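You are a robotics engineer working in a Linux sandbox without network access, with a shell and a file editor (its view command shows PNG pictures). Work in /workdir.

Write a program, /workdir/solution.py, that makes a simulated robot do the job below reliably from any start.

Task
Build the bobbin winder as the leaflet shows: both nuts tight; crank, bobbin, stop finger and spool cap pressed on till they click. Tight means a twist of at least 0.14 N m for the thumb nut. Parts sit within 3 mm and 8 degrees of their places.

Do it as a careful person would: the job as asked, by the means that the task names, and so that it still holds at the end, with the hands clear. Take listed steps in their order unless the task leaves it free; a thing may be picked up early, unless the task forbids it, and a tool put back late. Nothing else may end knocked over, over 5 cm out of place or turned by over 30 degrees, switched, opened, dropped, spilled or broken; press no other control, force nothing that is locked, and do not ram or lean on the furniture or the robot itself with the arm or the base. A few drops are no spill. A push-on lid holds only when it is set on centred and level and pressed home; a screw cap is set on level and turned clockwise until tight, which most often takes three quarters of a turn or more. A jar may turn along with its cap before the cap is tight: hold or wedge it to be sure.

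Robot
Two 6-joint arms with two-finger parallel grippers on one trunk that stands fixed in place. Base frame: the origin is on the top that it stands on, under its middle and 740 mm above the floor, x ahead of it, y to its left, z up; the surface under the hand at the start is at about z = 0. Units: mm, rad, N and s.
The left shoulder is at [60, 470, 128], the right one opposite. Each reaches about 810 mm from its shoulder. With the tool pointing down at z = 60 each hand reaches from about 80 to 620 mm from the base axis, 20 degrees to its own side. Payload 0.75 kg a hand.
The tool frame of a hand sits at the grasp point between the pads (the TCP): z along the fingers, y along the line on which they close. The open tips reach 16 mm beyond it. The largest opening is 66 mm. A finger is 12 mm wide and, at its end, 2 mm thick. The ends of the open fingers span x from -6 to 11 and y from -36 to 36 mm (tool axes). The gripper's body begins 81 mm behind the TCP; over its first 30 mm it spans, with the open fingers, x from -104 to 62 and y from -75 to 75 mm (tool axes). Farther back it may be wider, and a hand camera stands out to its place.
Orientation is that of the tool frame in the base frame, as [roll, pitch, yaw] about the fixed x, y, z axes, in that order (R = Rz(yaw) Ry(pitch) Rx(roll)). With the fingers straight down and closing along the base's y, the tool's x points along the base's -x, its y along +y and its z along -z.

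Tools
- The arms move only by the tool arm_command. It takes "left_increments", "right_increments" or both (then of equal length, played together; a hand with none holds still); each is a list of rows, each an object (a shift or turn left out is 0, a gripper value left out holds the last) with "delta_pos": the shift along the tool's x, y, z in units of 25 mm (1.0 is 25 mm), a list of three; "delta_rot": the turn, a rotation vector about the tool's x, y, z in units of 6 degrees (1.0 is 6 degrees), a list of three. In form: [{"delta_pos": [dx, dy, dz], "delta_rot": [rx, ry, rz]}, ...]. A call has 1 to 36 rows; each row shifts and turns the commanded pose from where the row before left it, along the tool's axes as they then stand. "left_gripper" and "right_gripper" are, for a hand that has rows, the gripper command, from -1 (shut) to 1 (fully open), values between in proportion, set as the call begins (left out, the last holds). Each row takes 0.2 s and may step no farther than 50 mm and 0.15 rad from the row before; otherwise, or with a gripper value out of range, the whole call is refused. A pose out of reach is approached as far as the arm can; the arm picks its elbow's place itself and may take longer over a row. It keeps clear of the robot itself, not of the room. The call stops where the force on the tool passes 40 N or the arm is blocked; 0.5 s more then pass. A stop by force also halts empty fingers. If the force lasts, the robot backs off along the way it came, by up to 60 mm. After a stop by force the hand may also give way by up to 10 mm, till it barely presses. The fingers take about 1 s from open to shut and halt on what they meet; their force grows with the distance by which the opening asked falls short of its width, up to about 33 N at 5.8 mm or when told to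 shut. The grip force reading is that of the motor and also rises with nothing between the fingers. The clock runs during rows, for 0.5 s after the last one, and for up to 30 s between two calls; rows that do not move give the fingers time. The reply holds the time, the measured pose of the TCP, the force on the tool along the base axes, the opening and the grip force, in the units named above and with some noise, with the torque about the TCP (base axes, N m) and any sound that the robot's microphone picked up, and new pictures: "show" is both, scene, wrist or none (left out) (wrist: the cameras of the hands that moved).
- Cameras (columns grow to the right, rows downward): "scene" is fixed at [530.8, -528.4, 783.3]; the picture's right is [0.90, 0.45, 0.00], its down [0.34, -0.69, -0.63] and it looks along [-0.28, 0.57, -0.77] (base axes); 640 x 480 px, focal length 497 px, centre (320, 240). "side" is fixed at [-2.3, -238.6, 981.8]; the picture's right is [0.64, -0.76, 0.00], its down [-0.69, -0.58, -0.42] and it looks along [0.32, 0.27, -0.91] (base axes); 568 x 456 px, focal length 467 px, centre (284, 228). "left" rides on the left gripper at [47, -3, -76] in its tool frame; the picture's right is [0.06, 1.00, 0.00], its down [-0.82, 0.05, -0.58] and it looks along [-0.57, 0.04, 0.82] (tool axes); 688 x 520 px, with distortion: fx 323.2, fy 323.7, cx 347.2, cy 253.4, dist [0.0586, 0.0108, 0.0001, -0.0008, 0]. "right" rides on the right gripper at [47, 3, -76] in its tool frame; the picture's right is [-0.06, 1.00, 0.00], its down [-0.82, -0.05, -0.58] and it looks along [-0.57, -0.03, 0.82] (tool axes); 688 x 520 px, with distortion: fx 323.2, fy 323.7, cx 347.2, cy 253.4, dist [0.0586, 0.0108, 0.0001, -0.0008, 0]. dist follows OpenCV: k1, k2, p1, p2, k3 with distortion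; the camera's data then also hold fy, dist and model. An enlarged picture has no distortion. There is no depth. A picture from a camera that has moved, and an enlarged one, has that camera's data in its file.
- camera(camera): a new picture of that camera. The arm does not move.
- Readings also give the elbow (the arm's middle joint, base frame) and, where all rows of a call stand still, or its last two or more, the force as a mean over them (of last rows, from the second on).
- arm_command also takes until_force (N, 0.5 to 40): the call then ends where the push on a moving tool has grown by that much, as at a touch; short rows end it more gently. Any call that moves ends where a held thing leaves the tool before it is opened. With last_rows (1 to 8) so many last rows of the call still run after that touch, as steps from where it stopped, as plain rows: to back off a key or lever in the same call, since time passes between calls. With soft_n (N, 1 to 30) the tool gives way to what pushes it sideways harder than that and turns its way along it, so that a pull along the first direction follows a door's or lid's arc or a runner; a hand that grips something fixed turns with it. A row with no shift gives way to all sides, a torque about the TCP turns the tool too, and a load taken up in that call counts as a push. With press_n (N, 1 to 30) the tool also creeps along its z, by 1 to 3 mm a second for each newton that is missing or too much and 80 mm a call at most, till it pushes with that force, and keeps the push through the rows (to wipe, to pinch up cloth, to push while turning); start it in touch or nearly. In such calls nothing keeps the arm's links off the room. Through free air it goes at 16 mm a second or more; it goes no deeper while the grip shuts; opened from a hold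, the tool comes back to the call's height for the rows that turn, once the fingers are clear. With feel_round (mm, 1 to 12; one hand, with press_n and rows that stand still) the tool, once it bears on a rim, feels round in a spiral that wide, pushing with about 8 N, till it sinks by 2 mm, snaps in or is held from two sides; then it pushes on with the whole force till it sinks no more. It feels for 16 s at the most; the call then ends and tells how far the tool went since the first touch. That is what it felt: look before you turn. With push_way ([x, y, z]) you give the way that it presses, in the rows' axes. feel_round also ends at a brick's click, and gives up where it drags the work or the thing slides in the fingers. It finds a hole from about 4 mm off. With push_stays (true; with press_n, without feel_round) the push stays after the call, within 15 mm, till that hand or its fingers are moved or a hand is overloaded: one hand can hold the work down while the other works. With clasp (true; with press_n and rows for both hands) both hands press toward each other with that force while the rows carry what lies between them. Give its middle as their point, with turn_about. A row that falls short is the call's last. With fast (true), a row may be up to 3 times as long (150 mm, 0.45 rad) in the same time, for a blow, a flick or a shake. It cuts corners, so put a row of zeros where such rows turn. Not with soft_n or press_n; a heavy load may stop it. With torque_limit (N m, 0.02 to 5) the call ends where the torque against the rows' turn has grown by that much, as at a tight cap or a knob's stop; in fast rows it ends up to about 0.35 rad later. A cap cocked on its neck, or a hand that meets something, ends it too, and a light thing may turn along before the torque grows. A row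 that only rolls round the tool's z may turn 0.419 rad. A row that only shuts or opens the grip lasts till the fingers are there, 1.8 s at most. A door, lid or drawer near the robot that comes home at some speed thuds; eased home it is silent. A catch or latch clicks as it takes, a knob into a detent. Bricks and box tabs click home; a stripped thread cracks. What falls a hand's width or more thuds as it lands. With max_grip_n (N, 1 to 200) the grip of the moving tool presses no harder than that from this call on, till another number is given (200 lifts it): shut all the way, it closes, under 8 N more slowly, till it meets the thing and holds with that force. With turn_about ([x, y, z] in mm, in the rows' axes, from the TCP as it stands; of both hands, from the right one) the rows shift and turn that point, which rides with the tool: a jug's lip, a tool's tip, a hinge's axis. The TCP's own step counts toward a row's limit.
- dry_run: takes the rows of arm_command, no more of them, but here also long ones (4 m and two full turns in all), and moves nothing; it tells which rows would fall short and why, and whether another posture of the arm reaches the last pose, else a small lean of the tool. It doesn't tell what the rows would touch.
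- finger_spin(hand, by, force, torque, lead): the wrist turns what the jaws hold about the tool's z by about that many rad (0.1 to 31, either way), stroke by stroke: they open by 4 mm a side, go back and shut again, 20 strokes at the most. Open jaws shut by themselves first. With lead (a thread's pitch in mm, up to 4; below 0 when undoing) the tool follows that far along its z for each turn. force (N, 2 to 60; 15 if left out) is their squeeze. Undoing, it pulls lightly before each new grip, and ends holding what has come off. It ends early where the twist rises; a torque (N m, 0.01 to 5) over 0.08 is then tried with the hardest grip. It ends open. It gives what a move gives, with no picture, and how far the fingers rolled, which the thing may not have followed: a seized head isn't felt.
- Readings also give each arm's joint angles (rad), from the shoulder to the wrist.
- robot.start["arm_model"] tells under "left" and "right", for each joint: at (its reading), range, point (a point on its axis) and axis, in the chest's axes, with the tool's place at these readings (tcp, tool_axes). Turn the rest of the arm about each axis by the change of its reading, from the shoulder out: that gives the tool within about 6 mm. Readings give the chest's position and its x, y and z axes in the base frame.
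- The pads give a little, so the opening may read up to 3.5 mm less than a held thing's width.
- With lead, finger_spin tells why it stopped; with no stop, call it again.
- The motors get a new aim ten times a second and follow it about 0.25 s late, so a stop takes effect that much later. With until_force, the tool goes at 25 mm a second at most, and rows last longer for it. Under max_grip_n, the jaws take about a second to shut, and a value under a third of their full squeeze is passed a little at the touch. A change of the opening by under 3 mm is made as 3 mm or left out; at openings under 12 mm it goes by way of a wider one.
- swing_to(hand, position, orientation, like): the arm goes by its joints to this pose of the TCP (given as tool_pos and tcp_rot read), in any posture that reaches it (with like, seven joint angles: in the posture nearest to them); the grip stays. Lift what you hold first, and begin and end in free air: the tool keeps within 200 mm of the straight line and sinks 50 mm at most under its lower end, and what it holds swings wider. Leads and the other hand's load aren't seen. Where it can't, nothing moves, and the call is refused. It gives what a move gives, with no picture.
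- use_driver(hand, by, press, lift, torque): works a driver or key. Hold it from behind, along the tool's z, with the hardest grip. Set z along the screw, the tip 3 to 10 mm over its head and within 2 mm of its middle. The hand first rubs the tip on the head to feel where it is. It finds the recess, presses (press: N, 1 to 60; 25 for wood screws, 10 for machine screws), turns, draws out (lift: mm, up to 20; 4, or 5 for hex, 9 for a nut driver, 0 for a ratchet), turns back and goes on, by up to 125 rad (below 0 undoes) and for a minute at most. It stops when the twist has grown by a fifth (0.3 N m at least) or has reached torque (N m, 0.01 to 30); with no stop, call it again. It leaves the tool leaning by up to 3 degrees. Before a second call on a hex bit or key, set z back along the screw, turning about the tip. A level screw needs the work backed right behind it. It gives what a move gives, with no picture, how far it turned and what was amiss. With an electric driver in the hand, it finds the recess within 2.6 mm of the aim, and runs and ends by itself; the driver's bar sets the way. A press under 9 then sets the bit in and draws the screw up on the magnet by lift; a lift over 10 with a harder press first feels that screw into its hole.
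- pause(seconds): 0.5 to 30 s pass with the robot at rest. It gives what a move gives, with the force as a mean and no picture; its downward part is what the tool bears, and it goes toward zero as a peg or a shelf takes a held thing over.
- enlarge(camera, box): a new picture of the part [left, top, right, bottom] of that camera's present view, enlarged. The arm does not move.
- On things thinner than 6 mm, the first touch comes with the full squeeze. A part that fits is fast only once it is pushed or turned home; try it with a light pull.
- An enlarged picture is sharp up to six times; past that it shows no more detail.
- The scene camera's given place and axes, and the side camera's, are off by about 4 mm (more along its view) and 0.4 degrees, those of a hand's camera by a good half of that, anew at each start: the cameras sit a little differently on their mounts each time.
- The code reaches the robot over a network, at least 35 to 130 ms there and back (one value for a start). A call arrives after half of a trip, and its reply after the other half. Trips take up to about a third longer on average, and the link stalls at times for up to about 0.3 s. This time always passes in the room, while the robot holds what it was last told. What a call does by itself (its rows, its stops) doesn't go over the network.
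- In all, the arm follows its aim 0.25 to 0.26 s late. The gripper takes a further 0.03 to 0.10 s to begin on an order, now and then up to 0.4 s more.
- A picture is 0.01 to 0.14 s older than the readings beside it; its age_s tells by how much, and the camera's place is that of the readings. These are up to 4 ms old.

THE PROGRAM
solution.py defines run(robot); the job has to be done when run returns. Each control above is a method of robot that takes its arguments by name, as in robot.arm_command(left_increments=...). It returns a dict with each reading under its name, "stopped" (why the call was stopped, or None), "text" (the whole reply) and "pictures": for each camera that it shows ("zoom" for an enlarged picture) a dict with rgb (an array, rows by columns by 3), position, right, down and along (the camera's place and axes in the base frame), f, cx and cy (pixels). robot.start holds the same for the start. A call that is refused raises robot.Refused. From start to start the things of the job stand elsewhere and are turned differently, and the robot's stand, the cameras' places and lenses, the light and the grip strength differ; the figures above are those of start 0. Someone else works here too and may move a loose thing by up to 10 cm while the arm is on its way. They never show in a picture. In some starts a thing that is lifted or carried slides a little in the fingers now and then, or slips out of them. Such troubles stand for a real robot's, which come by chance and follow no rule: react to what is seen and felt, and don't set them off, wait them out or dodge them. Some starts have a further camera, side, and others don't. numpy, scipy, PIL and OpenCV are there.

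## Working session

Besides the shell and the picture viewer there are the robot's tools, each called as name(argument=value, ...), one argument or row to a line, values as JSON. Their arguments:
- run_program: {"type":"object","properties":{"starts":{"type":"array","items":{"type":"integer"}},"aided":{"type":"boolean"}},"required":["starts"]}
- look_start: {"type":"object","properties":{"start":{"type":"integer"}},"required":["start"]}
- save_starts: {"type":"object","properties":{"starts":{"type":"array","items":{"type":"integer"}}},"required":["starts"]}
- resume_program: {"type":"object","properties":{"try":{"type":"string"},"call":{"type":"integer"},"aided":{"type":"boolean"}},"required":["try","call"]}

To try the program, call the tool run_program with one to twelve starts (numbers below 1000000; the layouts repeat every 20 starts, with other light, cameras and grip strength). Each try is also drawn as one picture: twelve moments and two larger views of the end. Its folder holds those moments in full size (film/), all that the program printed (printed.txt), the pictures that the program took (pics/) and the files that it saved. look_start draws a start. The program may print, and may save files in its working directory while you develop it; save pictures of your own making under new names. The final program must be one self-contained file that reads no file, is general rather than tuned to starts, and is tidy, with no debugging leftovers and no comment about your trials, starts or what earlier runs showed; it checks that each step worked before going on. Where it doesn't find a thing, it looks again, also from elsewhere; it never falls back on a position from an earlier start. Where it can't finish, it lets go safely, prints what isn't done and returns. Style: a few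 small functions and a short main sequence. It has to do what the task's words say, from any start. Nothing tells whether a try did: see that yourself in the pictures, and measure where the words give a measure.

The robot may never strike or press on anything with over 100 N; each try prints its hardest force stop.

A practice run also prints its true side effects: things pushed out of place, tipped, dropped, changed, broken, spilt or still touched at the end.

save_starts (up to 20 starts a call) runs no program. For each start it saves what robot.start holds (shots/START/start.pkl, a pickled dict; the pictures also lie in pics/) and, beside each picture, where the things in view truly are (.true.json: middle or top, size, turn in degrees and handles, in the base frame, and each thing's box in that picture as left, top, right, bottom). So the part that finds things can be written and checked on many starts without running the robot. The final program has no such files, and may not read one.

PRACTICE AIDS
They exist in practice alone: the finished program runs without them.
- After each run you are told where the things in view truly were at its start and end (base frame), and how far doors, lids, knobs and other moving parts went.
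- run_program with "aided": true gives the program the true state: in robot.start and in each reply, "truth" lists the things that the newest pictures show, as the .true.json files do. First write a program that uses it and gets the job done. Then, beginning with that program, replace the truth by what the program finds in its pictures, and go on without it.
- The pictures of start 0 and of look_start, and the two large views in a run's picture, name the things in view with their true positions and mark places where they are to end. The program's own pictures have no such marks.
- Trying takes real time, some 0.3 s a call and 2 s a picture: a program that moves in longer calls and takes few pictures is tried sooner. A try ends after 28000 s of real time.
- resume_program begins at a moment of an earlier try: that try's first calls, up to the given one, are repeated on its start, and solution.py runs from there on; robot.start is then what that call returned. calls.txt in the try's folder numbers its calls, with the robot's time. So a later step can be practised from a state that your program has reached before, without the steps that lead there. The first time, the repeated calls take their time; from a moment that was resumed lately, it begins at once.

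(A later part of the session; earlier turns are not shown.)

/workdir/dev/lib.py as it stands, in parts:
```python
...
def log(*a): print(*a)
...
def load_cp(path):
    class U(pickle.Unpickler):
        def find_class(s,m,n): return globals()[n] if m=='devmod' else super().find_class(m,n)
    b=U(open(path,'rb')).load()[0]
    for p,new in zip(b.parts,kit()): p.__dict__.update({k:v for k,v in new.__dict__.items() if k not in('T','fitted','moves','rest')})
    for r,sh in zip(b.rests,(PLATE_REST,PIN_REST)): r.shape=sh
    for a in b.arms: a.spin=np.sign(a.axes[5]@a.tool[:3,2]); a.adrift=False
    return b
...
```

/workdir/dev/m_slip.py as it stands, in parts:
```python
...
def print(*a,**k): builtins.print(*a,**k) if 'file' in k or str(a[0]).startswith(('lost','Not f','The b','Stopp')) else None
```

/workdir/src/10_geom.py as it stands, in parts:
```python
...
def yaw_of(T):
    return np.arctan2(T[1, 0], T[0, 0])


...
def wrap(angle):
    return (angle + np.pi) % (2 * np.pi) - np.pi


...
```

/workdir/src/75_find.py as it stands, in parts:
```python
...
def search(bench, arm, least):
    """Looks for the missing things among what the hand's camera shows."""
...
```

```bash
cd /workdir; export OMP_NUM_THREADS=1; cat > /tmp/n1.py <<'E'
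exec(open('dev/lib.py').read())
import re
np.set_printoptions(precision=1)
R=[];D=[]
for f in sorted(_g.glob('runs/0[4-9]*/log.txt')):
    if int(f[5:8])<47 or f[5:8] in('059','064'): continue
    seq=None
    for l in open(f):
        if l.startswith('PLAN'):
            seq=[] if 'thumb nut' in l and 'seated' in l else None
            if seq is not None: R.append((f[5:-8],seq,[]))
        if seq is None: continue
        m=re.search(r'inspect (\d+) \[(.*)\] score',l)
        if m: v=np.array(m.group(2).split(),float); seq.append((v[2],norm(v[:2])))
        m=re.search(r'(engage|felt) True \d+ \[(.*?)\] F \[(.*?)\]',l)
        if m: R[-1][2][:]=[*np.array(m.group(2).split(),float)[:3],float(m.group(3).split()[2])]
    try:
        a,b=load_cp(f[:-7]+'cp_found.pkl'),load_cp(f[:-7]+'cp_14.pkl'); D.append((norm((a.base-b.base)[:2,3]),f[5:-8],(b.base-a.base)[:2,3],wrap(yaw_of(b.base)-yaw_of(a.base))*57.3))
    except Exception as e: pass
R=[r for r in R if r[1]]
print(len(R),np.percentile([r[1][0][0] for r in R],[0,5,25,50,75,95,100]))
for r in sorted(R,key=lambda r:-r[1][0][0])[:22]: print(r[0],np.array(r[2]),*['%.1f/%.1f'%x for x in r[1][:7]])
D.sort(key=lambda d:-d[0]); print(len(D),np.percentile([d[0] for d in D],[50,75,90,95,100]))
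for d in D[:10]: print('%.0f'%d[0],d[1],d[2],'%.1f'%d[3])
E
python3 -W ignore /tmp/n1.py
```

```text
214 [5.8 6.6 6.9 7.2 7.4 7.8 8.2]
069_start158 [-0.7 -0.5 -3.4  6.7] 8.2/1.2 8.2/1.1 8.0/1.0 8.2/1.2 0.9/0.9
068_start217 [-0.4 -1.  -2.7  2.4] 8.0/1.1 7.1/0.8 6.2/1.0 5.4/1.0 4.5/1.0 3.6/1.0 3.0/1.0
061_start146 [-1.  -0.8 -3.4  5.5] 7.9/0.6 8.9/0.2 8.0/0.7 8.3/0.7 8.7/0.3 8.1/0.7 8.3/0.3
063_start166 [-0.8 -1.8 -3.6  2.1] 7.9/0.7 7.1/0.7 6.4/0.6 5.5/0.6 4.8/0.7 3.9/0.7 2.9/0.7
068_start215 [-1.6 -0.7 -3.3  3.5] 7.9/0.8 7.0/0.7 6.0/0.5 5.5/0.6 4.6/0.7 3.9/0.8 3.0/0.9
058_start126 [-1.6 -0.8 -3.8  4.6] 7.9/0.7 7.2/0.8 6.6/0.5 5.6/0.6 4.7/0.5 4.0/0.7 3.5/0.5
065_start175 [-0.8 -1.  -3.7  4.8] 7.9/0.7 6.9/0.5 6.2/0.7 5.3/0.7 4.6/0.7 3.9/0.7 2.9/0.6
063_start165 [-0.3 -0.6 -3.8 -0.3] 7.8/1.0 7.0/1.0 6.2/1.0 5.1/0.9 4.5/1.0 3.5/0.9 2.6/0.9
047_start93 [-1.4  0.3 -3.7  6.6] 7.8/0.5 6.7/0.5 5.9/0.3 5.2/0.5 4.3/0.5 3.5/0.6 2.7/0.5
065_start173 [-0.9 -0.9 -2.9  4.4] 7.8/0.3 6.7/0.6 5.6/0.7 5.0/0.2 4.3/0.2 3.3/0.6 2.5/0.7
063_start161 [-1.1 -0.1 -3.6  3.1] 7.8/0.6 6.7/0.6 5.8/0.6 5.1/0.6 4.1/0.6 3.4/0.6 2.6/0.5
047_start78 [-0.7 -0.7 -3.5  0.3] 7.8/0.6 7.1/0.7 6.2/0.6 5.5/0.6 4.5/0.6 3.6/0.6 3.0/0.6
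047_start95 [-1.1 -0.9 -3.4  3.8] 7.8/0.5 7.1/0.5 6.1/0.5 5.2/0.3 4.2/0.3 3.5/0.3 2.8/0.4
047_start89 [-1.4 -0.2 -3.4  3. ] 7.7/0.9 6.8/1.0 6.1/1.1 5.2/1.0 4.3/1.0 3.4/0.9 2.6/0.9
058_start128 [-0.1 -0.7 -3.2  1.9] 7.7/1.0 6.8/1.2 6.0/1.1 5.1/1.1 4.3/1.1 3.9/1.1 3.9/1.2
061_start154 [-0.  -0.8 -2.8  3. ] 7.7/0.4 7.2/0.5 5.7/0.5 4.8/0.6 4.0/0.6 3.2/0.7 2.8/0.5
069_start120 [-1.1 -0.9 -3.5  7.6] 7.7/0.9 7.0/0.9 6.2/0.8 5.3/0.7 4.3/0.8 3.6/0.6 3.0/0.8
057_start113 [-0.5 -0.4 -3.2  3.6] 7.7/0.7 6.9/0.7 6.2/0.6 5.3/0.6 4.4/0.7 3.6/0.7 2.8/0.7
057_start115 [-1.1 -0.8 -4.2  4.9] 7.7/0.4 7.1/0.7 6.4/0.1 5.7/0.2 4.4/0.3 3.3/0.5 2.5/0.5
063_start158 [-0.2 -0.4 -3.6  3.3] 7.7/0.7 6.6/0.6 6.0/0.6 5.3/0.7 4.3/0.6 3.5/0.8 2.7/0.6
058_start123 [ 0.4  1.  -3.9  6.5] 7.7/0.4 6.5/0.4 5.7/0.4 5.0/0.4 4.2/0.4 3.3/0.4 2.5/0.5
068_start208 [-0.7 -0.3 -2.7  5.8] 7.7/1.1 6.6/1.1 6.0/1.1 5.0/1.2 4.4/1.1 3.6/1.2 3.5/1.1
99 [ 7.8 13.8 19.6 21.6 28.6]
29 069_start186 [-10.3 -26.7] 3.2
24 065_start172 [-9.4 22.6] -1.0
23 068_start218 [-12.6 -19.7] 3.1
23 058_start129 [-13.  -19.3] 0.6
22 047_start95 [ -9.9 -20. ] 2.6
22 058_start114 [ -6.9 -20.4] 1.7
21 051_start98 [-12.8 -16.7] 2.1
20 069_start209 [-13.1 -14.7] 4.0
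20 057_start110 [ -9.1 -17.4] 0.5
20 065_start174 [ -6.6 -18.5] 0.9
```

```bash
cd /workdir && cat dev/resume.txt; ls src; wc -l src/*; grep -n "def " src/80_work.py
```

```text
00_head.py
10_geom.py
20_shapes.py
30_view.py
40_parts.py
50_arm.py
55_bench.py
60_calib.py
70_plan.py
75_find.py
80_work.py
   11 src/00_head.py
   64 src/10_geom.py
  126 src/20_shapes.py
  154 src/30_view.py
  157 src/40_parts.py
  322 src/50_arm.py
  100 src/55_bench.py
  130 src/60_calib.py
  189 src/70_plan.py
  247 src/75_find.py
  571 src/80_work.py
 2071 total
13:    def __init__(self, robot):
20:    def things(self, *without):
27:    def ground(self, *without):
33:def spun(part, T):
39:def sight_part(bench, arm, part):
53:    def edges(view, T):
67:def sight_held(arm, part, wide):
74:    def edges(view, T):
77:    def refined(guesses, *search):
95:def base_edges(bench, *hiding):
99:    def edges(view, T):
107:def sight_base(bench, arm, wide, spot, *hiding):
127:def find_base(bench):
134:def sight_mate(bench, part, base, view, *hiding):
142:    def edges(view, at):
152:def swing_of(view, T):
161:def shows_foot(view, T):
168:def sight_seated(bench, arm, part):
179:    def edges(view, T):
200:def pick(bench, part, plan):
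224:def holding(arm, part):
228:def in_hand(part):
232:def set_down(bench, part, plan):
249:def put_away(bench, part):
262:def line_up(bench, part, plan):
282:def engage(arm, part, seated, feel):
285:    def st(tag): log('  ', tag, arm.robot.n, np.r_[apply(arm.hand, foot) - apply(entry, foot), gap(arm.hand, entry)[3:]] * DEG, 'F', arm.force, 'w', arm.width)  #dev
297:def slide_down(arm, part, seated):
310:def put_on(bench, part, plan):
329:def straddle(arm, T, point):
337:def grip_nut(arm, part, T, offset, force):
348:def tighten(arm):
359:def back_off(arm, part, width):
368:def screw_down(bench, part):
395:def turn_back(arm, part, T, angle):
404:def push_home(arm, part, T):
414:def take_off(bench, arm, part, T):
423:def change_stance(bench, part):
444:def press_down(bench, part):
479:def fetch(bench, part):
492:def follow_up(bench, part):
508:def build_in(bench, part):
531:def withdraw(bench, arm):
543:def build(bench):
555:def attempt(step, bench, *arguments):
563:def run(robot):
```

```bash
cd /workdir && cat src/80_work.py
```

```text
# ------------------------------------------------------------------ measuring closely

SURE, DOUBTFUL = 1.04, 0.92  # matches of a part on its mate; one that is askew matches poorly


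class Bench:
    """The robot, and what is known of the things on the table. doubter is the arm, if any, that
    did not see the base where it was thought to be."""

    base = leaflet = doubter = None

    def __init__(self, robot):
        self.robot, self.arms = robot, [Arm(robot, side) for side in ("right", "left")]
        self.parts = kit()
        plate, guide, pin, felt = (self.parts[k] for k in (4, 10, 11, 12))
        self.rests = [Rest("bridge rest", PLATE_REST, (plate, 0, 12)),
                      Rest("pin rest", PIN_REST, (pin, 52.3, 8), (guide, 0, 8), (felt, -52.3, 18))]

    def things(self, *without):
        """Everything that stands in the way, as pairs of shape and pose."""
        parts = [(part.shape, self.base @ part.seat if part.fitted else part.T)
                 for part in self.parts if part not in without and (part.fitted or part.T is not None)]
        rests = [(rest.shape, rest.T) for rest in self.rests if rest.T is not None]
        return [(FIXTURES, np.eye(4)), (LEAFLET, self.leaflet), (BASE, self.base), *rests, *parts]

    def ground(self, *without):
        """The relief of what loose parts may lie on."""
        loose = [part for part in self.parts if not part.fitted and part.shape is not PLATE]
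        return Relief(self.things(*loose, *without)[2:], -2)


def spun(part, T):
    """The poses that a part at T may take by rolling between the pads."""
    yaws = np.linspace(-0.6, 0.6, 31) if part.shape in (CRANK, STOP) else [0]
    return [nudged(T, np.r_[0, 0, 0, yaw * T[:3, 2]], apply(T, part.hold.point)) for yaw in yaws]


def sight_part(bench, arm, part):
    """Measures closely where a part lies under the hand. Its rest, if it has one, shows the way.
    A thin, shiny part that lies on its side does not show its height."""
    view = arm.zoom(arm.look(), around(apply(part.T, part.points), 12))
    give = 0.1 if part.lying and not part.stands_alone else 1
    turns = np.linspace(-3, 3, 7) / norm(part.points, axis=1).max() if part.yaws or askew(part.T) else [0]
    guesses = [nudged(part.T, np.r_[0, 0, z * give, 0, 0, turn]) for z in (-3, 0, 3) for turn in turns]
    reach = 12
    if part.rest:
        laden, guesses = part.rest.laden(), [T @ inv(part.T) @ part.rest.T for T in guesses]
        part.rest.place(best_match([view], lambda view, T: view.edges(laden, T, 0.5), guesses, reach)[0])
        guesses, reach = [lifted(part.T, z) for z in (-1.5, 0, 1.5)], 2.4
    others = [thing for thing in bench.things(part)[3:] if norm(thing[1][:2, 3] - part.T[:2, 3]) < 70]

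    def edges(view, T):
        return view.edges(part.shape, T, 0.5, others)

    T, score = best_match([view], edges, guesses, reach)
    tilt = 3 if abs(part.T[2, 2]) < 0.999 and part.stands_alone else 0.5
    free = leeway((2, 2, 2 * give), (tilt, tilt, 3 * (len(turns) > 1 or tilt > 1)))
    fit = fit_edges([view], edges, T, free, (1, 0.5, 0.25, 0.12))
    log('  seen', bench.robot.n, gap(fit.T, part.T) * DEG, 'score %.2f share %.2f' % (score, fit.share)); save(f'{bench.robot.n:04d}_seen', view, [edges(view, fit.T)[::2]]); rec('seen', part.name, view, fit.T)  #dev
    if score + fit.share < 0.88 - 0.08 * part.lying:
        part.lose(part.T[:3, 3])
        raise Trouble(f"the {part.name} is not where it was")
    part.T = fit.T


def sight_held(arm, part, wide):
    """Measures the part's pose in the hand afresh: it may have slid down or swung between the
    pads. Gives the share of its edges that were seen."""
    T, axes, pinch = arm.hand @ part.held, arm.hand[:3, :3], apply(arm.hand, TIP - (0, 0, 5))
    view = arm.zoom(wide, around(apply(T, part.points), 2 + 5 * bool(part.yaws)))
    free = np.kron(np.eye(2), axes) @ leeway((1, 0.5, 0.7), 1.5 if part.yaws else (0.5, 1.5, 0))

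    def edges(view, T):
        return view.edges(part.shape, T, 0.4)

    def refined(guesses, *search):
        guess = best_match([view], edges, guesses, *search)[0]
        return fit_edges([view], edges, guess, free, (1, 0.5, 0.25, 0.12), pinch)

    fit = kept = refined(spun(part, T), 1.5 * (part.shape in (CRANK, STOP)), 0.5)
    slid = refined([lifted(at, -z) for at in spun(part, T)[::3] for z in np.arange(2, 12, 0.7)], 1, 0.5)
    swings = [nudged(T, np.r_[0, 0, -3, turn * axes[:, 1]], pinch) for turn in np.linspace(-0.6, 0.6, 13)]
    for others in [slid], [refined(spun(part, at)[::3], 8, 0.7, axes.T[::2]) for at in swings]:
        better = [other for other in others
                  if other.share > max(fit.share + 0.04, 0.45) and other.count > 0.95 * kept.count]
        fit = max(better, key=lambda other: other.share, default=fit)
    log('  held', arm.robot.n, gap(inv(arm.hand) @ fit.T, part.held) * DEG, 'tilt %.1f share %.2f %.2f' % (tilt_of(fit.T) * 57.3, kept.share, fit.share), 'pinch', apply(inv(arm.hand) @ fit.T, part.hold.point)); save(f'{arm.robot.n:04d}_held', view, [edges(view, fit.T)[::2]]); rec('held', part.name, view, fit.T, hand=arm.hand, guess=T)  #dev
    part.held = inv(arm.hand) @ fit.T
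    if tilt_of(inv(T) @ fit.T) > 0.25:
        raise Trouble(f"the {part.name} has swung in the fingers")
    return fit.share


def base_edges(bench, *hiding):
    """The edges of the base and what is fitted to it, as a function of view and pose."""
    shapes = [(BASE, np.eye(4))] + [(part.shape, part.seat) for part in bench.parts if part.fitted]

    def edges(view, T):
        placed = [(shape, T @ seat) for shape, seat in shapes]
        solid = [*hiding, (BASE[1:], placed[0][1])] + placed[1:]
        return np.vstack([view.edges(shape, at, 0.7, [s for s in solid if s[1] is not at])
                          for shape, at in placed])
    return edges


def sight_base(bench, arm, wide, spot, *hiding):
    """The base's pose as this hand's camera sees it round a spot in the base's frame."""
    spot, edges = apply(bench.base, spot), base_edges(bench, *hiding)
    box = np.array([(x, y, z) for x in (-32, 32) for y in (-32, 32) for z in (-25, 0)])
    view = arm.zoom(wide, spot + box)
    fit = fit_edges([view, wide], edges, bench.base, leeway(3, 0.5), (2, 1, 0.5, 0.25, 0.15), spot)
    if fit.share < 0.58:
        turns = [nudged(bench.base, np.r_[0, 0, 0, 0, 0, turn], spot) for turn in np.linspace(-0.1, 0.1, 9)]
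        guess = best_match([wide], edges, turns, 16, 1)[0]
        fit = max(fit, fit_edges([view, wide], edges, guess, leeway(3, 0.5), (1, 0.5, 0.25, 0.15), spot),
                  key=lambda fit: fit.share)
    log('  base', bench.robot.n, np.r_[apply(fit.T @ inv(bench.base), spot) - spot, gap(fit.T, bench.base)[3:]] * DEG, 'share %.2f' % fit.share); save(f'{bench.robot.n:04d}_base', view, [edges(view, fit.T)[::2]])  #dev
    if fit.share < 0.45:
        bench.doubter = arm
        raise Trouble("the base is not where it was")
    shift = spot - apply(fit.T @ inv(bench.base), spot)
    bench.base = nudged(bench.base, np.r_[-shift[:2], 0, 0, 0, wrap(yaw_of(fit.T) - yaw_of(bench.base))], spot)
    return fit.T, view


def find_base(bench):
    """Lets the arm that missed the base look for it from high above."""
    bench.doubter.rise(100, 20)
    found = first_sight(bench.doubter, base_edges(bench), 0.56)[1].T
    bench.base, bench.doubter = upright(*found[:2, 3], 0, yaw_of(found)), None


def sight_mate(bench, part, base, view, *hiding):
    """How far the tip of a loose shaft or pin that the part goes on stands off its place."""
    below = [other for other in bench.parts if other.fitted and norm((other.seat - part.seat)[:2, 3]) < 1]
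    mate = max(below, key=lambda other: other.top, default=None)
    if mate is None:
        return np.eye(4)
    T = base @ mate.seat

    def edges(view, at):
        rows = view.edges(mate.shape, at, 0.2, hiding)
        return rows[rows[:, 2] > T[2, 3] + mate.points[:, 2].max() - 10]

    guess = best_match([view], edges, [T], 4 if mate.shape is PIN else 1, 0.25)[0]
    fit = fit_edges([view], edges, guess, leeway((1, 1, 0.1)), (0.5, 0.25, 0.12))
    log('  mate', mate.name, gap(fit.T, T)[:3], 'share %.2f' % fit.share); save(f'{bench.robot.n:04d}_mate', view, [edges(view, fit.T)[::2]])  #dev
    return fit.T @ inv(T) if fit.share > 0.5 else np.eye(4)


def swing_of(view, T):
    """Roughly how far the blue arm of the stop finger is swung from where it points at T."""
    yaws = np.arange(-np.pi, np.pi, 0.05)
    points = apply(T, [[(r * np.cos(yaw), r * np.sin(yaw), 10) for r in range(12, 23, 2)] for yaw in yaws])
    _, green, blue = np.moveaxis(view.sample(view.rgb + 10, view.pixels(points)), -1, 0)
    blue = (np.log(blue / green) * view.sees(points)).mean(1)
    return np.angle(1 + (blue > max(blue.max() - 0.1, 0.15)) @ np.exp(1j * yaws))


def shows_foot(view, T):
    """Whether the pin at T is upside down: its foot has a sharp edge, while its top is smooth."""
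    rows = view.edges(turned((3, 80), (3, 81)), T, 0.2)
    near = rows[(rows[:, :2] - apply(T, 81 * UP)[:2]) @ unit((view.eye - T[:3, 3])[:2]) > 1.5]
    return len(near) > 8 and view.search(near, np.outer((-0.15, 0, 0.15), UP), 0.15).max() > 0.5


def sight_seated(bench, arm, part):
    """Looks at a part that was let go on its mate. Gives its seat, its step from there, and how
    well it matches."""
    wide = arm.look()
    base = sight_base(bench, arm, wide, part.seat[:3, 3], (part.shape, bench.base @ part.seat))[0]
    seat = base @ part.seat
    start = seat @ upright(0, 0, 0, swing_of(wide, seat) if part.shape is STOP else 0)
    span = np.vstack([apply(lifted(start, z), part.points) for z in (0, min(part.lead, 25))])
    view = arm.zoom(wide, around(span, 4 + 3 * bool(part.yaws)))
    others = [(BASE[1:], base)] + [(other.shape, base @ other.seat) for other in bench.parts if other.fitted]

    def edges(view, T):
        return view.edges(part.shape, T, 0.4, others)

    guesses = [lifted(T, z) for T in spun(part, start) for z in np.arange(-1, part.lead + 2, 0.7)]
    guess, score = best_match([view], edges, guesses, 0.8)
    for lean, shift in (play for shape, *play in PLAY if shape is part.shape):
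        guesses = [nudged(T, np.r_[0, 0, 0, x, y, 0], apply(T, 6 * UP)) for T in (guess, seat)
                   for x, y in product(np.linspace(-lean, lean, 7), repeat=2)]
        guess, score = best_match([view], edges, guesses, shift)
    free = leeway((0.5, 0.5, 2), (1, 1, 4 * bool(part.yaws)))
    fit = fit_edges([view], edges, guess, free, (1, 0.5, 0.25, 0.12))
    log('  inspect', bench.robot.n, gap(fit.T, seat) * DEG, 'score %.2f share %.2f' % (score, fit.share)); save(f'{bench.robot.n:04d}_insp', view, [edges(view, fit.T)[::2]]); part.shape is NUT or rec('insp', part.name, view, fit.T, seat=seat)  #dev
    step = gap(fit.T, seat)
    if part.shape is PIN and part.fallen and shows_foot(view, fit.T):
        step[3] = np.pi
    possible = part.lowest(fit.T) > part.lowest(seat) - 4.5 and norm(step[:2]) < 5
    return seat, step, (score + fit.share) * possible

# ------------------------------------------------------------------ taking and putting


def pick(bench, part, plan):
    """Takes hold of a part."""
    arm = plan.arm
    make_way(bench, arm)
    arm.grip(opening(part.hold.width, part.hold.cramped))
    tips = apply(part.T @ plan.grasp, TIP)[2]
    rise = max(apply(part.T, part.points)[:, 2].max() - tips + 12, 30)
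    travel(arm, lifted(part.T @ plan.grasp, rise), bench.things())
    sight_part(bench, arm, part)
    T, part.touched = part.T @ plan.grasp, True
    arm.go(lifted(T, rise - 6), lifted(T, 14), pace=8)
    arm.hover(T, TIP, 6, 0.9)
    arm.sink(T[2, 3], firmest=3)
    arm.rest()
    if norm(arm.tips - apply(T, TIP)) > 6:
        raise Trouble(f"the fingers did not get to the {part.name}")
    arm.grip(0, part.force)
    log('  grasp', gap(arm.hand, T) * DEG, 'width', arm.width)  #dev
    if not holding(arm, part):
        raise Trouble(f"the fingers missed the {part.name}")
    held = inv(arm.hand) @ part.T
    part.held, part.rest = pose((0, -apply(held @ plan.grasp, TIP)[1], 0)) @ held, None


def holding(arm, part):
    return -4 < arm.width - part.hold.width < 1.5


def in_hand(part):
    return part.held is not None and not part.free and holding(part.arm, part)


def set_down(bench, part, plan):
    """Puts the held part on the free place that the plan names."""
    arm, width = plan.arm, part.hold.width
    travel(arm, lifted(plan.goal @ inv(part.held), 25), bench.things(part), apply(part.held, part.points))
    sight_held(arm, part, arm.look())
    T = plan.goal @ inv(part.held)
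    arm.hover(T, TIP, 6, 2)
    arm.sink(T[2, 3] - 5, firmest=3.5)
    log('  set down', gap(arm.hand @ part.held, plan.goal) * DEG, arm.force)  #dev
    placed = pose(gap(arm.hand @ part.held, plan.goal)[:3] * (1, 1, 0)) @ plan.goal
    if tilt_of(placed) < 0.8:
        placed = upright(*placed[:2, 3], 0, yaw_of(placed))
    arm.rest()
    arm.grip(opening(width))
    part.T, part.held, part.moves = placed, None, part.moves + 1


def put_away(bench, part):
    """Puts a part that the hand still holds on the table, as upright as it can."""
    arm, grasp, room = part.arm, inv(part.held), Room(bench, part)
    arm.rise(25, 4)
    arm.sync()
    for lean, limit in (0.8, 2.5), (0.8, 6), (0.8, 30), (0, 30):
        attitude = tipped(np.eye(4), grasp, max(np.pi - tilt_of(grasp) - lean, 0))
        plan = standing_plan(bench, part, arm, grasp, room, limit, attitude)
        if plan:
            return set_down(bench, part, plan)
    raise Failure(f"there is no place to put the {part.name} down")


def line_up(bench, part, plan):
    """Carries the part to where the camera sees both it and its seat, then over the seat. Gives
    the hand's pose with the part seated."""
    arm, things, load = plan.arm, bench.things(part), apply(part.held, part.points)
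    T = lifted(bench.base @ plan.goal @ inv(part.held), part.lead + 12)
    aside = min(norm(part.points[:, :2], axis=1).max(), 27) + 8
    beside = pose(-aside * unit(T[:3, 0] * (1, 1, 0))) @ T
    points = apply(beside, np.vstack([load, hand_cloud(arm.width)]))
    beside = within_reach(arm, lifted(beside, max(Relief(things, 6).depth(points) + 8, 0)))
    travel(arm, beside, things, load)
    wide = arm.look()
    if sight_held(arm, part, wide) < 0.44:
        raise Trouble(f"the {part.name} is not held as it was taken")
    hiding = part.shape, arm.hand @ part.held
    base, view = sight_base(bench, arm, wide, (*part.seat[:2, 3], part.entry), hiding)
    seated = sight_mate(bench, part, base, view, hiding) @ base @ plan.goal @ inv(part.held)
    arm.go(lifted(seated, max(beside[2, 3] - seated[2, 3], part.lead + 14)), pace=8)
    return seated


def engage(arm, part, seated, feel):
    """Starts the part on its mate, if asked feeling for it, and tells whether it went on."""
    entry, foot = lifted(seated, part.lead), part.held[:3, 3]
    def st(tag): log('  ', tag, arm.robot.n, np.r_[apply(arm.hand, foot) - apply(entry, foot), gap(arm.hand, entry)[3:]] * DEG, 'F', arm.force, 'w', arm.width)  #dev
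    engage.st = st  #dev
    arm.hover(entry, foot, 5, 0.45)
    went = arm.sink(entry[2, 3] - 4.5, 1.8)
    st('engage %s' % went)  #dev
    if feel and not went:
        arm.send([arm.aim], may_stop=True, press_n=5, feel_round=3, push_way=(-arm.hand[2, :3]).tolist())
        went = arm.hand[2, 3] < entry[2, 3] - 2.7
        st('felt %s' % went)  #dev
    return went


def slide_down(arm, part, seated):
    """Takes the started part down its mate, and tells whether it kept on it. The plate has to
    pass all its pegs: let go on one of them, it would jam."""
    if part.shape is NUT:
        arm.rest()
        arm.roll(WIND - arm.wrist, 0.2, torque_limit=0.05)
    else:
        arm.go(lifted(seated, -1), pace=4, free=False)
        engage.st('down lead %.1f' % part.lead)  #dev
    step = gap(arm.hand @ part.held, seated @ part.held)
    return norm(step[:2]) < 4 and (part.shape is not PLATE or step[2] < 8)


def put_on(bench, part, plan):
    """Gets the held part onto its mate, down as far as it goes, and lets it go."""
    arm = plan.arm
    arm.clicked = False
    for attempt in range(6):
        seated = line_up(bench, part, plan)
        if engage(arm, part, seated, attempt >= 2) and slide_down(arm, part, seated):
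            break
        arm.rise(max(seated[2, 3] + part.lead - arm.hand[2, 3], 0) + 14, 4)
        arm.sync()
    else:
        raise Trouble(f"the {part.name} would not go on")
    arm.rest()
    arm.grip(opening(part.width, part.shape is NUT))
    part.free = True

# ------------------------------------------------------------------ making fast


def straddle(arm, T, point):
    """Brings the hand down, turned as it is, till one of its points is at the origin of T."""
    goal = pose(T[:3, 3] - apply(arm.hand, point)) @ arm.hand
    arm.go(lifted(goal, max(arm.hand[2, 3] - goal[2, 3], 14)), lifted(goal, 14), pace=8)
    arm.hover(goal, point, 5, 0.7)
    arm.sink(goal[2, 3], firmest=3)


def grip_nut(arm, part, T, offset, force):
    """Takes hold of the nut at T, with its axis so far off the middle of the pads."""
    level = hand_at((0, 0, 0), yaw_of(arm.hand) + np.pi)
    arm.go(pose(arm.hand[:3, 3], level[:3, :3]))
    straddle(arm, lifted(T, 5.7), TIP - (offset, 0, 0))
    arm.grip(0, force)
    if not holding(arm, part):
        raise Trouble("the fingers missed the nut")
    arm.rest()


def tighten(arm):
    """Turns slowly on till the pads slip, and gives the twist that it reached."""
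    twists = []
    for _ in range(6):
        arm.roll(0.07, 0.025)
        twists.append(arm.twist)
    log('   tighten', arm.robot.n, twists, arm.width)  #dev
    arm.roll(-0.015)
    return sorted(twists)[-2]


def back_off(arm, part, width):
    """Lets go of a part on its mate and rises to where the camera sees it."""
    if abs(arm.width - part.width) < 3:
        arm.grip(width)
    arm.rise(part.top + 27 - arm.tips[2])
    if arm.width < part.width:
        arm.grip(width)


def screw_down(bench, part):
    """Runs a nut down by strokes of the wrist and tightens it. Tells whether it is on its stud."""
    stalls = proofs = 0
    for turn in range(24):
        arm = part.arm
        back_off(arm, part, opening(part.width, True))
        if turn == 0 and change_stance(bench, part):
            continue
        arm.roll((0 if stalls else -WIND) - arm.wrist)
        arm.sync()
        seat, step, match = sight_seated(bench, arm, part)
        if match < SURE or proofs >= 2:
            return match > SURE
        height, T = step[2], lifted(seat, max(step[2] - 1, 0))
        if stalls and height < min(2 + 0.8 * stalls, 4.4):
            grip_nut(arm, part, T, 0, 200)
            twist = tighten(arm)
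            proofs += sum(twist > level for level in TIGHT)
            stalls *= twist > 0.13
        else:
            grip_nut(arm, part, T, 1.7, 15)
            stopped = arm.roll(WIND - arm.wrist, 0.2, torque_limit=0.05 if height < 2.7 else 0.1)
            stalls = stalls + 1 if stopped and height < 4.4 else 0
            log('   stroke', arm.robot.n, apply(arm.hand, (1.0, 0, 16.2)) - T[:3, 3], 'q6 %.2f' % arm.wrist, arm.force, arm.twist, arm.width, stopped)  #dev
    raise Failure(f"the {part.name} did not get tight")


def turn_back(arm, part, T, angle):
    """Turns a part that sits askew on its mate."""
    straddle(arm, lifted(T, part.pinch - 3), TIP)
    arm.grip(0, 15)
    arm.go(nudged(arm.hand, np.r_[0, 0, 0, -angle * UP], T[:3, 3]), free=False)
    log('   turned back', arm.robot.n, angle * 57.3, arm.width, arm.twist)  #dev
    arm.rest()


def push_home(arm, part, T):
    """Presses the part at T down with the tips of the half shut fingers."""
    width, top = part.face
    arm.grip(width)
    straddle(arm, lifted(T, top), TIP + (np.clip(-30 * arm.hand[2, 0], -4, 4), 0, 0))
    arm.sink(arm.hand[2, 3] - 3, firmest=2)
    arm.press(36 if part.clicks else 12)
    arm.rest()


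def take_off(bench, arm, part, T):
    """Takes a part that is upside down off its mate and lays it aside."""
    straddle(arm, lifted(T, part.pinch - 3), TIP)
    arm.grip(0)
    part.held, part.free = inv(arm.hand) @ T, False
    put_away(bench, part)
    part.T = part.reversed(part.T)


def change_stance(bench, part):
    """Brings either hand upright over a part on its mate, if it can work there much more easily
    than the hand as it stands. Tells whether it did."""
    room, seat = Room(bench, part), bench.base @ part.seat
    way = apply(seat, (0, 0, part.pinch)) - part.arm.tips
    now = pose(way) @ part.arm.hand
    present = room.cost(part.arm, now) + 8 * (np.pi - tilt_of(now)) + max(norm(way[:2]) - 15, 0) / 5
    stances = [hand_at((0, 0, part.pinch), yaw) for yaw in part.yaws or ALL_WAYS[::2]]
    cost, stance, arm = min(((*room.take(arm, seat, stances), arm) for arm in bench.arms), key=lambda way: way[0])
    log('   stance %.1f' % present, 'best %.1f' % cost, arm.side)  #dev
    if cost + 1.15 >= min(present, 8):
        return False
    arm.clicked, part.T, part.free = part.arm.clicked, lifted(seat, part.lead), True
    make_way(bench, arm)
    part.arm, part.held = arm, inv(stance)
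    arm.grip(opening(part.width, part.shape is NUT))
    travel(arm, lifted(seat @ stance, part.top + 22 - seat[2, 3] - part.pinch), bench.things())
    log('   changed stance', arm.robot.n)  #dev
    return True


def press_down(bench, part):
    """Sees a part home on its mate. Tells whether it is; if not, it has to be taken up anew.
    After a fall, the stop finger or the bobbin may be upside down: then it does not click."""
    pushes = 0
    for turn in range(14):
        arm = part.arm
        back_off(arm, part, opening(part.width))
        if tilt_of(arm.hand) < 2.6 and change_stance(bench, part):
            continue
        arm.sync()
        seat, step, match = sight_seated(bench, arm, part)
        if match < (SURE if pushes else DOUBTFUL):
            return False
        T, loose = lifted(seat, max(step[2], 0)), match < SURE or part.clicks and not arm.clicked
        swing = step[5] * (part.shape in (CRANK, STOP) and match > SURE)
        if step[3] > 3 or loose and abs(swing) > 0.6:
            part.T, part.held = part.reversed(T) if step[3] > 3 else T @ upright(0, 0, 0, swing), None
            return False
        if not loose and abs(swing) < 0.135 and step[2] < 2.2 + 0.4 * min(pushes, 4):
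            return True
        if loose and part.shape in (STOP, BOBBIN) and part.fallen and pushes > 1:
            take_off(bench, arm, part, T)
            return False
        if turn % 7 == 0 and change_stance(bench, part):
            continue
        if abs(swing) > (0.07 if loose else 0.135):
            turn_back(arm, part, T, swing)
        else:
            push_home(arm, part, T)
            pushes += 1
    raise Failure(f"the {part.name} did not go home")

# ------------------------------------------------------------------ the job


def fetch(bench, part):
    """Takes the part to its mate, or to a place from which it can be taken there."""
    find(bench, part)
    part.misses.append(middle_of(part.shape, part.T))
    plan = choose_plan(bench, part)
    log('PLAN', part.name, plan.arm.side, bench.robot.n, 'seated' if plan.seated else plan.goal[:3, 3], 'yaw %.0f %.0f lean %.0f' % ((yaw_of(part.T @ plan.grasp) * 57.3 + 180) % 360, (yaw_of(plan.goal @ plan.grasp) * 57.3 + 180) % 360, 180 - tilt_of(plan.grasp) * 57.3))  #dev
    part.plan, part.arm, part.free = plan, plan.arm, False
    pick(bench, part, plan)
    part.misses.pop()
    plan.arm.rise(22, 5)
    (put_on if plan.seated else set_down)(bench, part, plan)


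def follow_up(bench, part):
    """Sees to a part that the hand has let go, missed or lost."""
    tips = part.arm.tips
    part.arm.rest()
    near = part.held is not None and norm((apply(bench.base @ part.seat @ inv(part.held), TIP) - tips)[:2]) < 40
    if near or part.free and change_stance(bench, part):
        part.fitted = (screw_down if part.shape is NUT else press_down)(bench, part)
    if not part.fitted:
        part.arm.grip(max(part.arm.width, opening(part.width)))
        part.arm.rise(40)
        if part.held is not None:
            part.fallen = True
            part.lose(tips)
    part.arm = part.held = None


def build_in(bench, part):
    """Brings a part to its place and makes it fast there, starting anew after any trouble."""
    for _ in range(32):
        try:
            if bench.doubter and not (part.shape is PLATE and in_hand(part)):
                find_base(bench)
            elif part.arm is None:
                fetch(bench, part)
            elif not in_hand(part):
                follow_up(bench, part)
            elif part.plan.seated and not part.stands_alone and part.setbacks < 4:
                put_on(bench, part, part.plan)
            else:
                put_away(bench, part)
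        except (Trouble, bench.robot.Refused) as trouble:
            print(f"{part.name}: {trouble}")
            part.setbacks += 1
            log('TROUBLE', bench.robot.n, trouble, part.arm and (part.arm.tips, part.arm.width))  #dev
        if part.fitted:
            return
    raise Failure(f"the {part.name} could not be fitted")


def withdraw(bench, arm):
    """Lets go of what the hand holds and takes it clear of the work."""
    for part in bench.parts:
        if part.arm is arm and in_hand(part):
            put_away(bench, part)
    if not arm.parked:
        arm.rest()
        arm.grip(min(arm.width + 10, 66))
        arm.rise(40)
        park(arm, UNKNOWN if bench.base is None else bench.things() + UNKNOWN)


def build(bench):
    if bench.base is not None: return [build_in(bench, part) or checkpoint(bench, str(k)) for k, part in enumerate(bench.parts) if not part.fitted]  #dev
    for arm in bench.arms:
        park(arm)
    bench.base, bench.leaflet = calibrate(bench.arms)
    survey(bench)
    checkpoint(bench, 'found')  #dev
    for part in bench.parts:
        build_in(bench, part)
        checkpoint(bench, str(bench.parts.index(part)))  #dev


def attempt(step, bench, *arguments):
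    try:
        step(bench, *arguments)
    except (Trouble, Failure, bench.robot.Refused) as reason:
        print("Stopped:", reason)
        log('FAILED', bench.robot.n, reason)  #dev


def run(robot):
    robot = Counted(robot); again = resumed(robot); Bench = (lambda r: again) if again else globals()['Bench']  #dev
    bench = Bench(robot)
    attempt(build, bench)
    for arm in bench.arms:
        attempt(withdraw, bench, arm)
    left = [part.name for part in bench.parts if not part.fitted]
    print("Not fitted: " + ", ".join(left) if left else "The bobbin winder is built.")
    log('END', robot.clock)  #dev
```

```bash
cd /workdir && grep -n "PLAN" runs/069_start158/printed.txt | head -30; awk '/PLAN.*nut/{c++} c>=2' runs/069_start158/printed.txt | head -60; ls runs/069_start158 runs/069_start158/* | head -60
```

```text
runs/069_start158/0095_seen.jpg
runs/069_start158/0105_held.jpg
runs/069_start158/0106_base.jpg
runs/069_start158/0120_base.jpg
runs/069_start158/0121_insp.jpg
runs/069_start158/0128_seen.jpg
runs/069_start158/0139_held.jpg
runs/069_start158/0140_base.jpg
runs/069_start158/0152_base.jpg
runs/069_start158/0153_insp.jpg
runs/069_start158/0159_seen.jpg
runs/069_start158/0169_held.jpg
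runs/069_start158/0170_base.jpg
runs/069_start158/0170_mate.jpg
runs/069_start158/0189_base.jpg
runs/069_start158/0190_insp.jpg
runs/069_start158/0195_seen.jpg
runs/069_start158/0206_held.jpg
runs/069_start158/0207_base.jpg
runs/069_start158/0220_base.jpg
runs/069_start158/0221_insp.jpg
runs/069_start158/0226_seen.jpg
runs/069_start158/0239_held.jpg
runs/069_start158/0240_base.jpg
runs/069_start158/0264_base.jpg
runs/069_start158/0265_insp.jpg
runs/069_start158/0273_seen.jpg
runs/069_start158/0284_held.jpg
runs/069_start158/0285_base.jpg
runs/069_start158/0299_base.jpg
runs/069_start158/0300_insp.jpg
runs/069_start158/0315_base.jpg
runs/069_start158/0316_insp.jpg
runs/069_start158/0330_base.jpg
runs/069_start158/0331_insp.jpg
runs/069_start158/0347_base.jpg
runs/069_start158/0348_insp.jpg
runs/069_start158/0363_base.jpg
runs/069_start158/0364_insp.jpg
runs/069_start158/0380_base.jpg
runs/069_start158/0381_insp.jpg
runs/069_start158/0395_base.jpg
runs/069_start158/0396_insp.jpg
runs/069_start158/0411_base.jpg
runs/069_start158/0412_insp.jpg
runs/069_start158/0432_base.jpg
runs/069_start158/0433_insp.jpg
runs/069_start158/0454_base.jpg
runs/069_start158/0455_insp.jpg
runs/069_start158/0460_seen.jpg
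runs/069_start158/0471_held.jpg
runs/069_start158/0472_base.jpg
runs/069_start158/0494_base.jpg
runs/069_start158/0495_insp.jpg
runs/069_start158/0510_base.jpg
runs/069_start158/0511_insp.jpg
runs/069_start158/0525_base.jpg
runs/069_start158/0526_insp.jpg
runs/069_start158/0542_base.jpg
runs/069_start158/0543_insp.jpg
```

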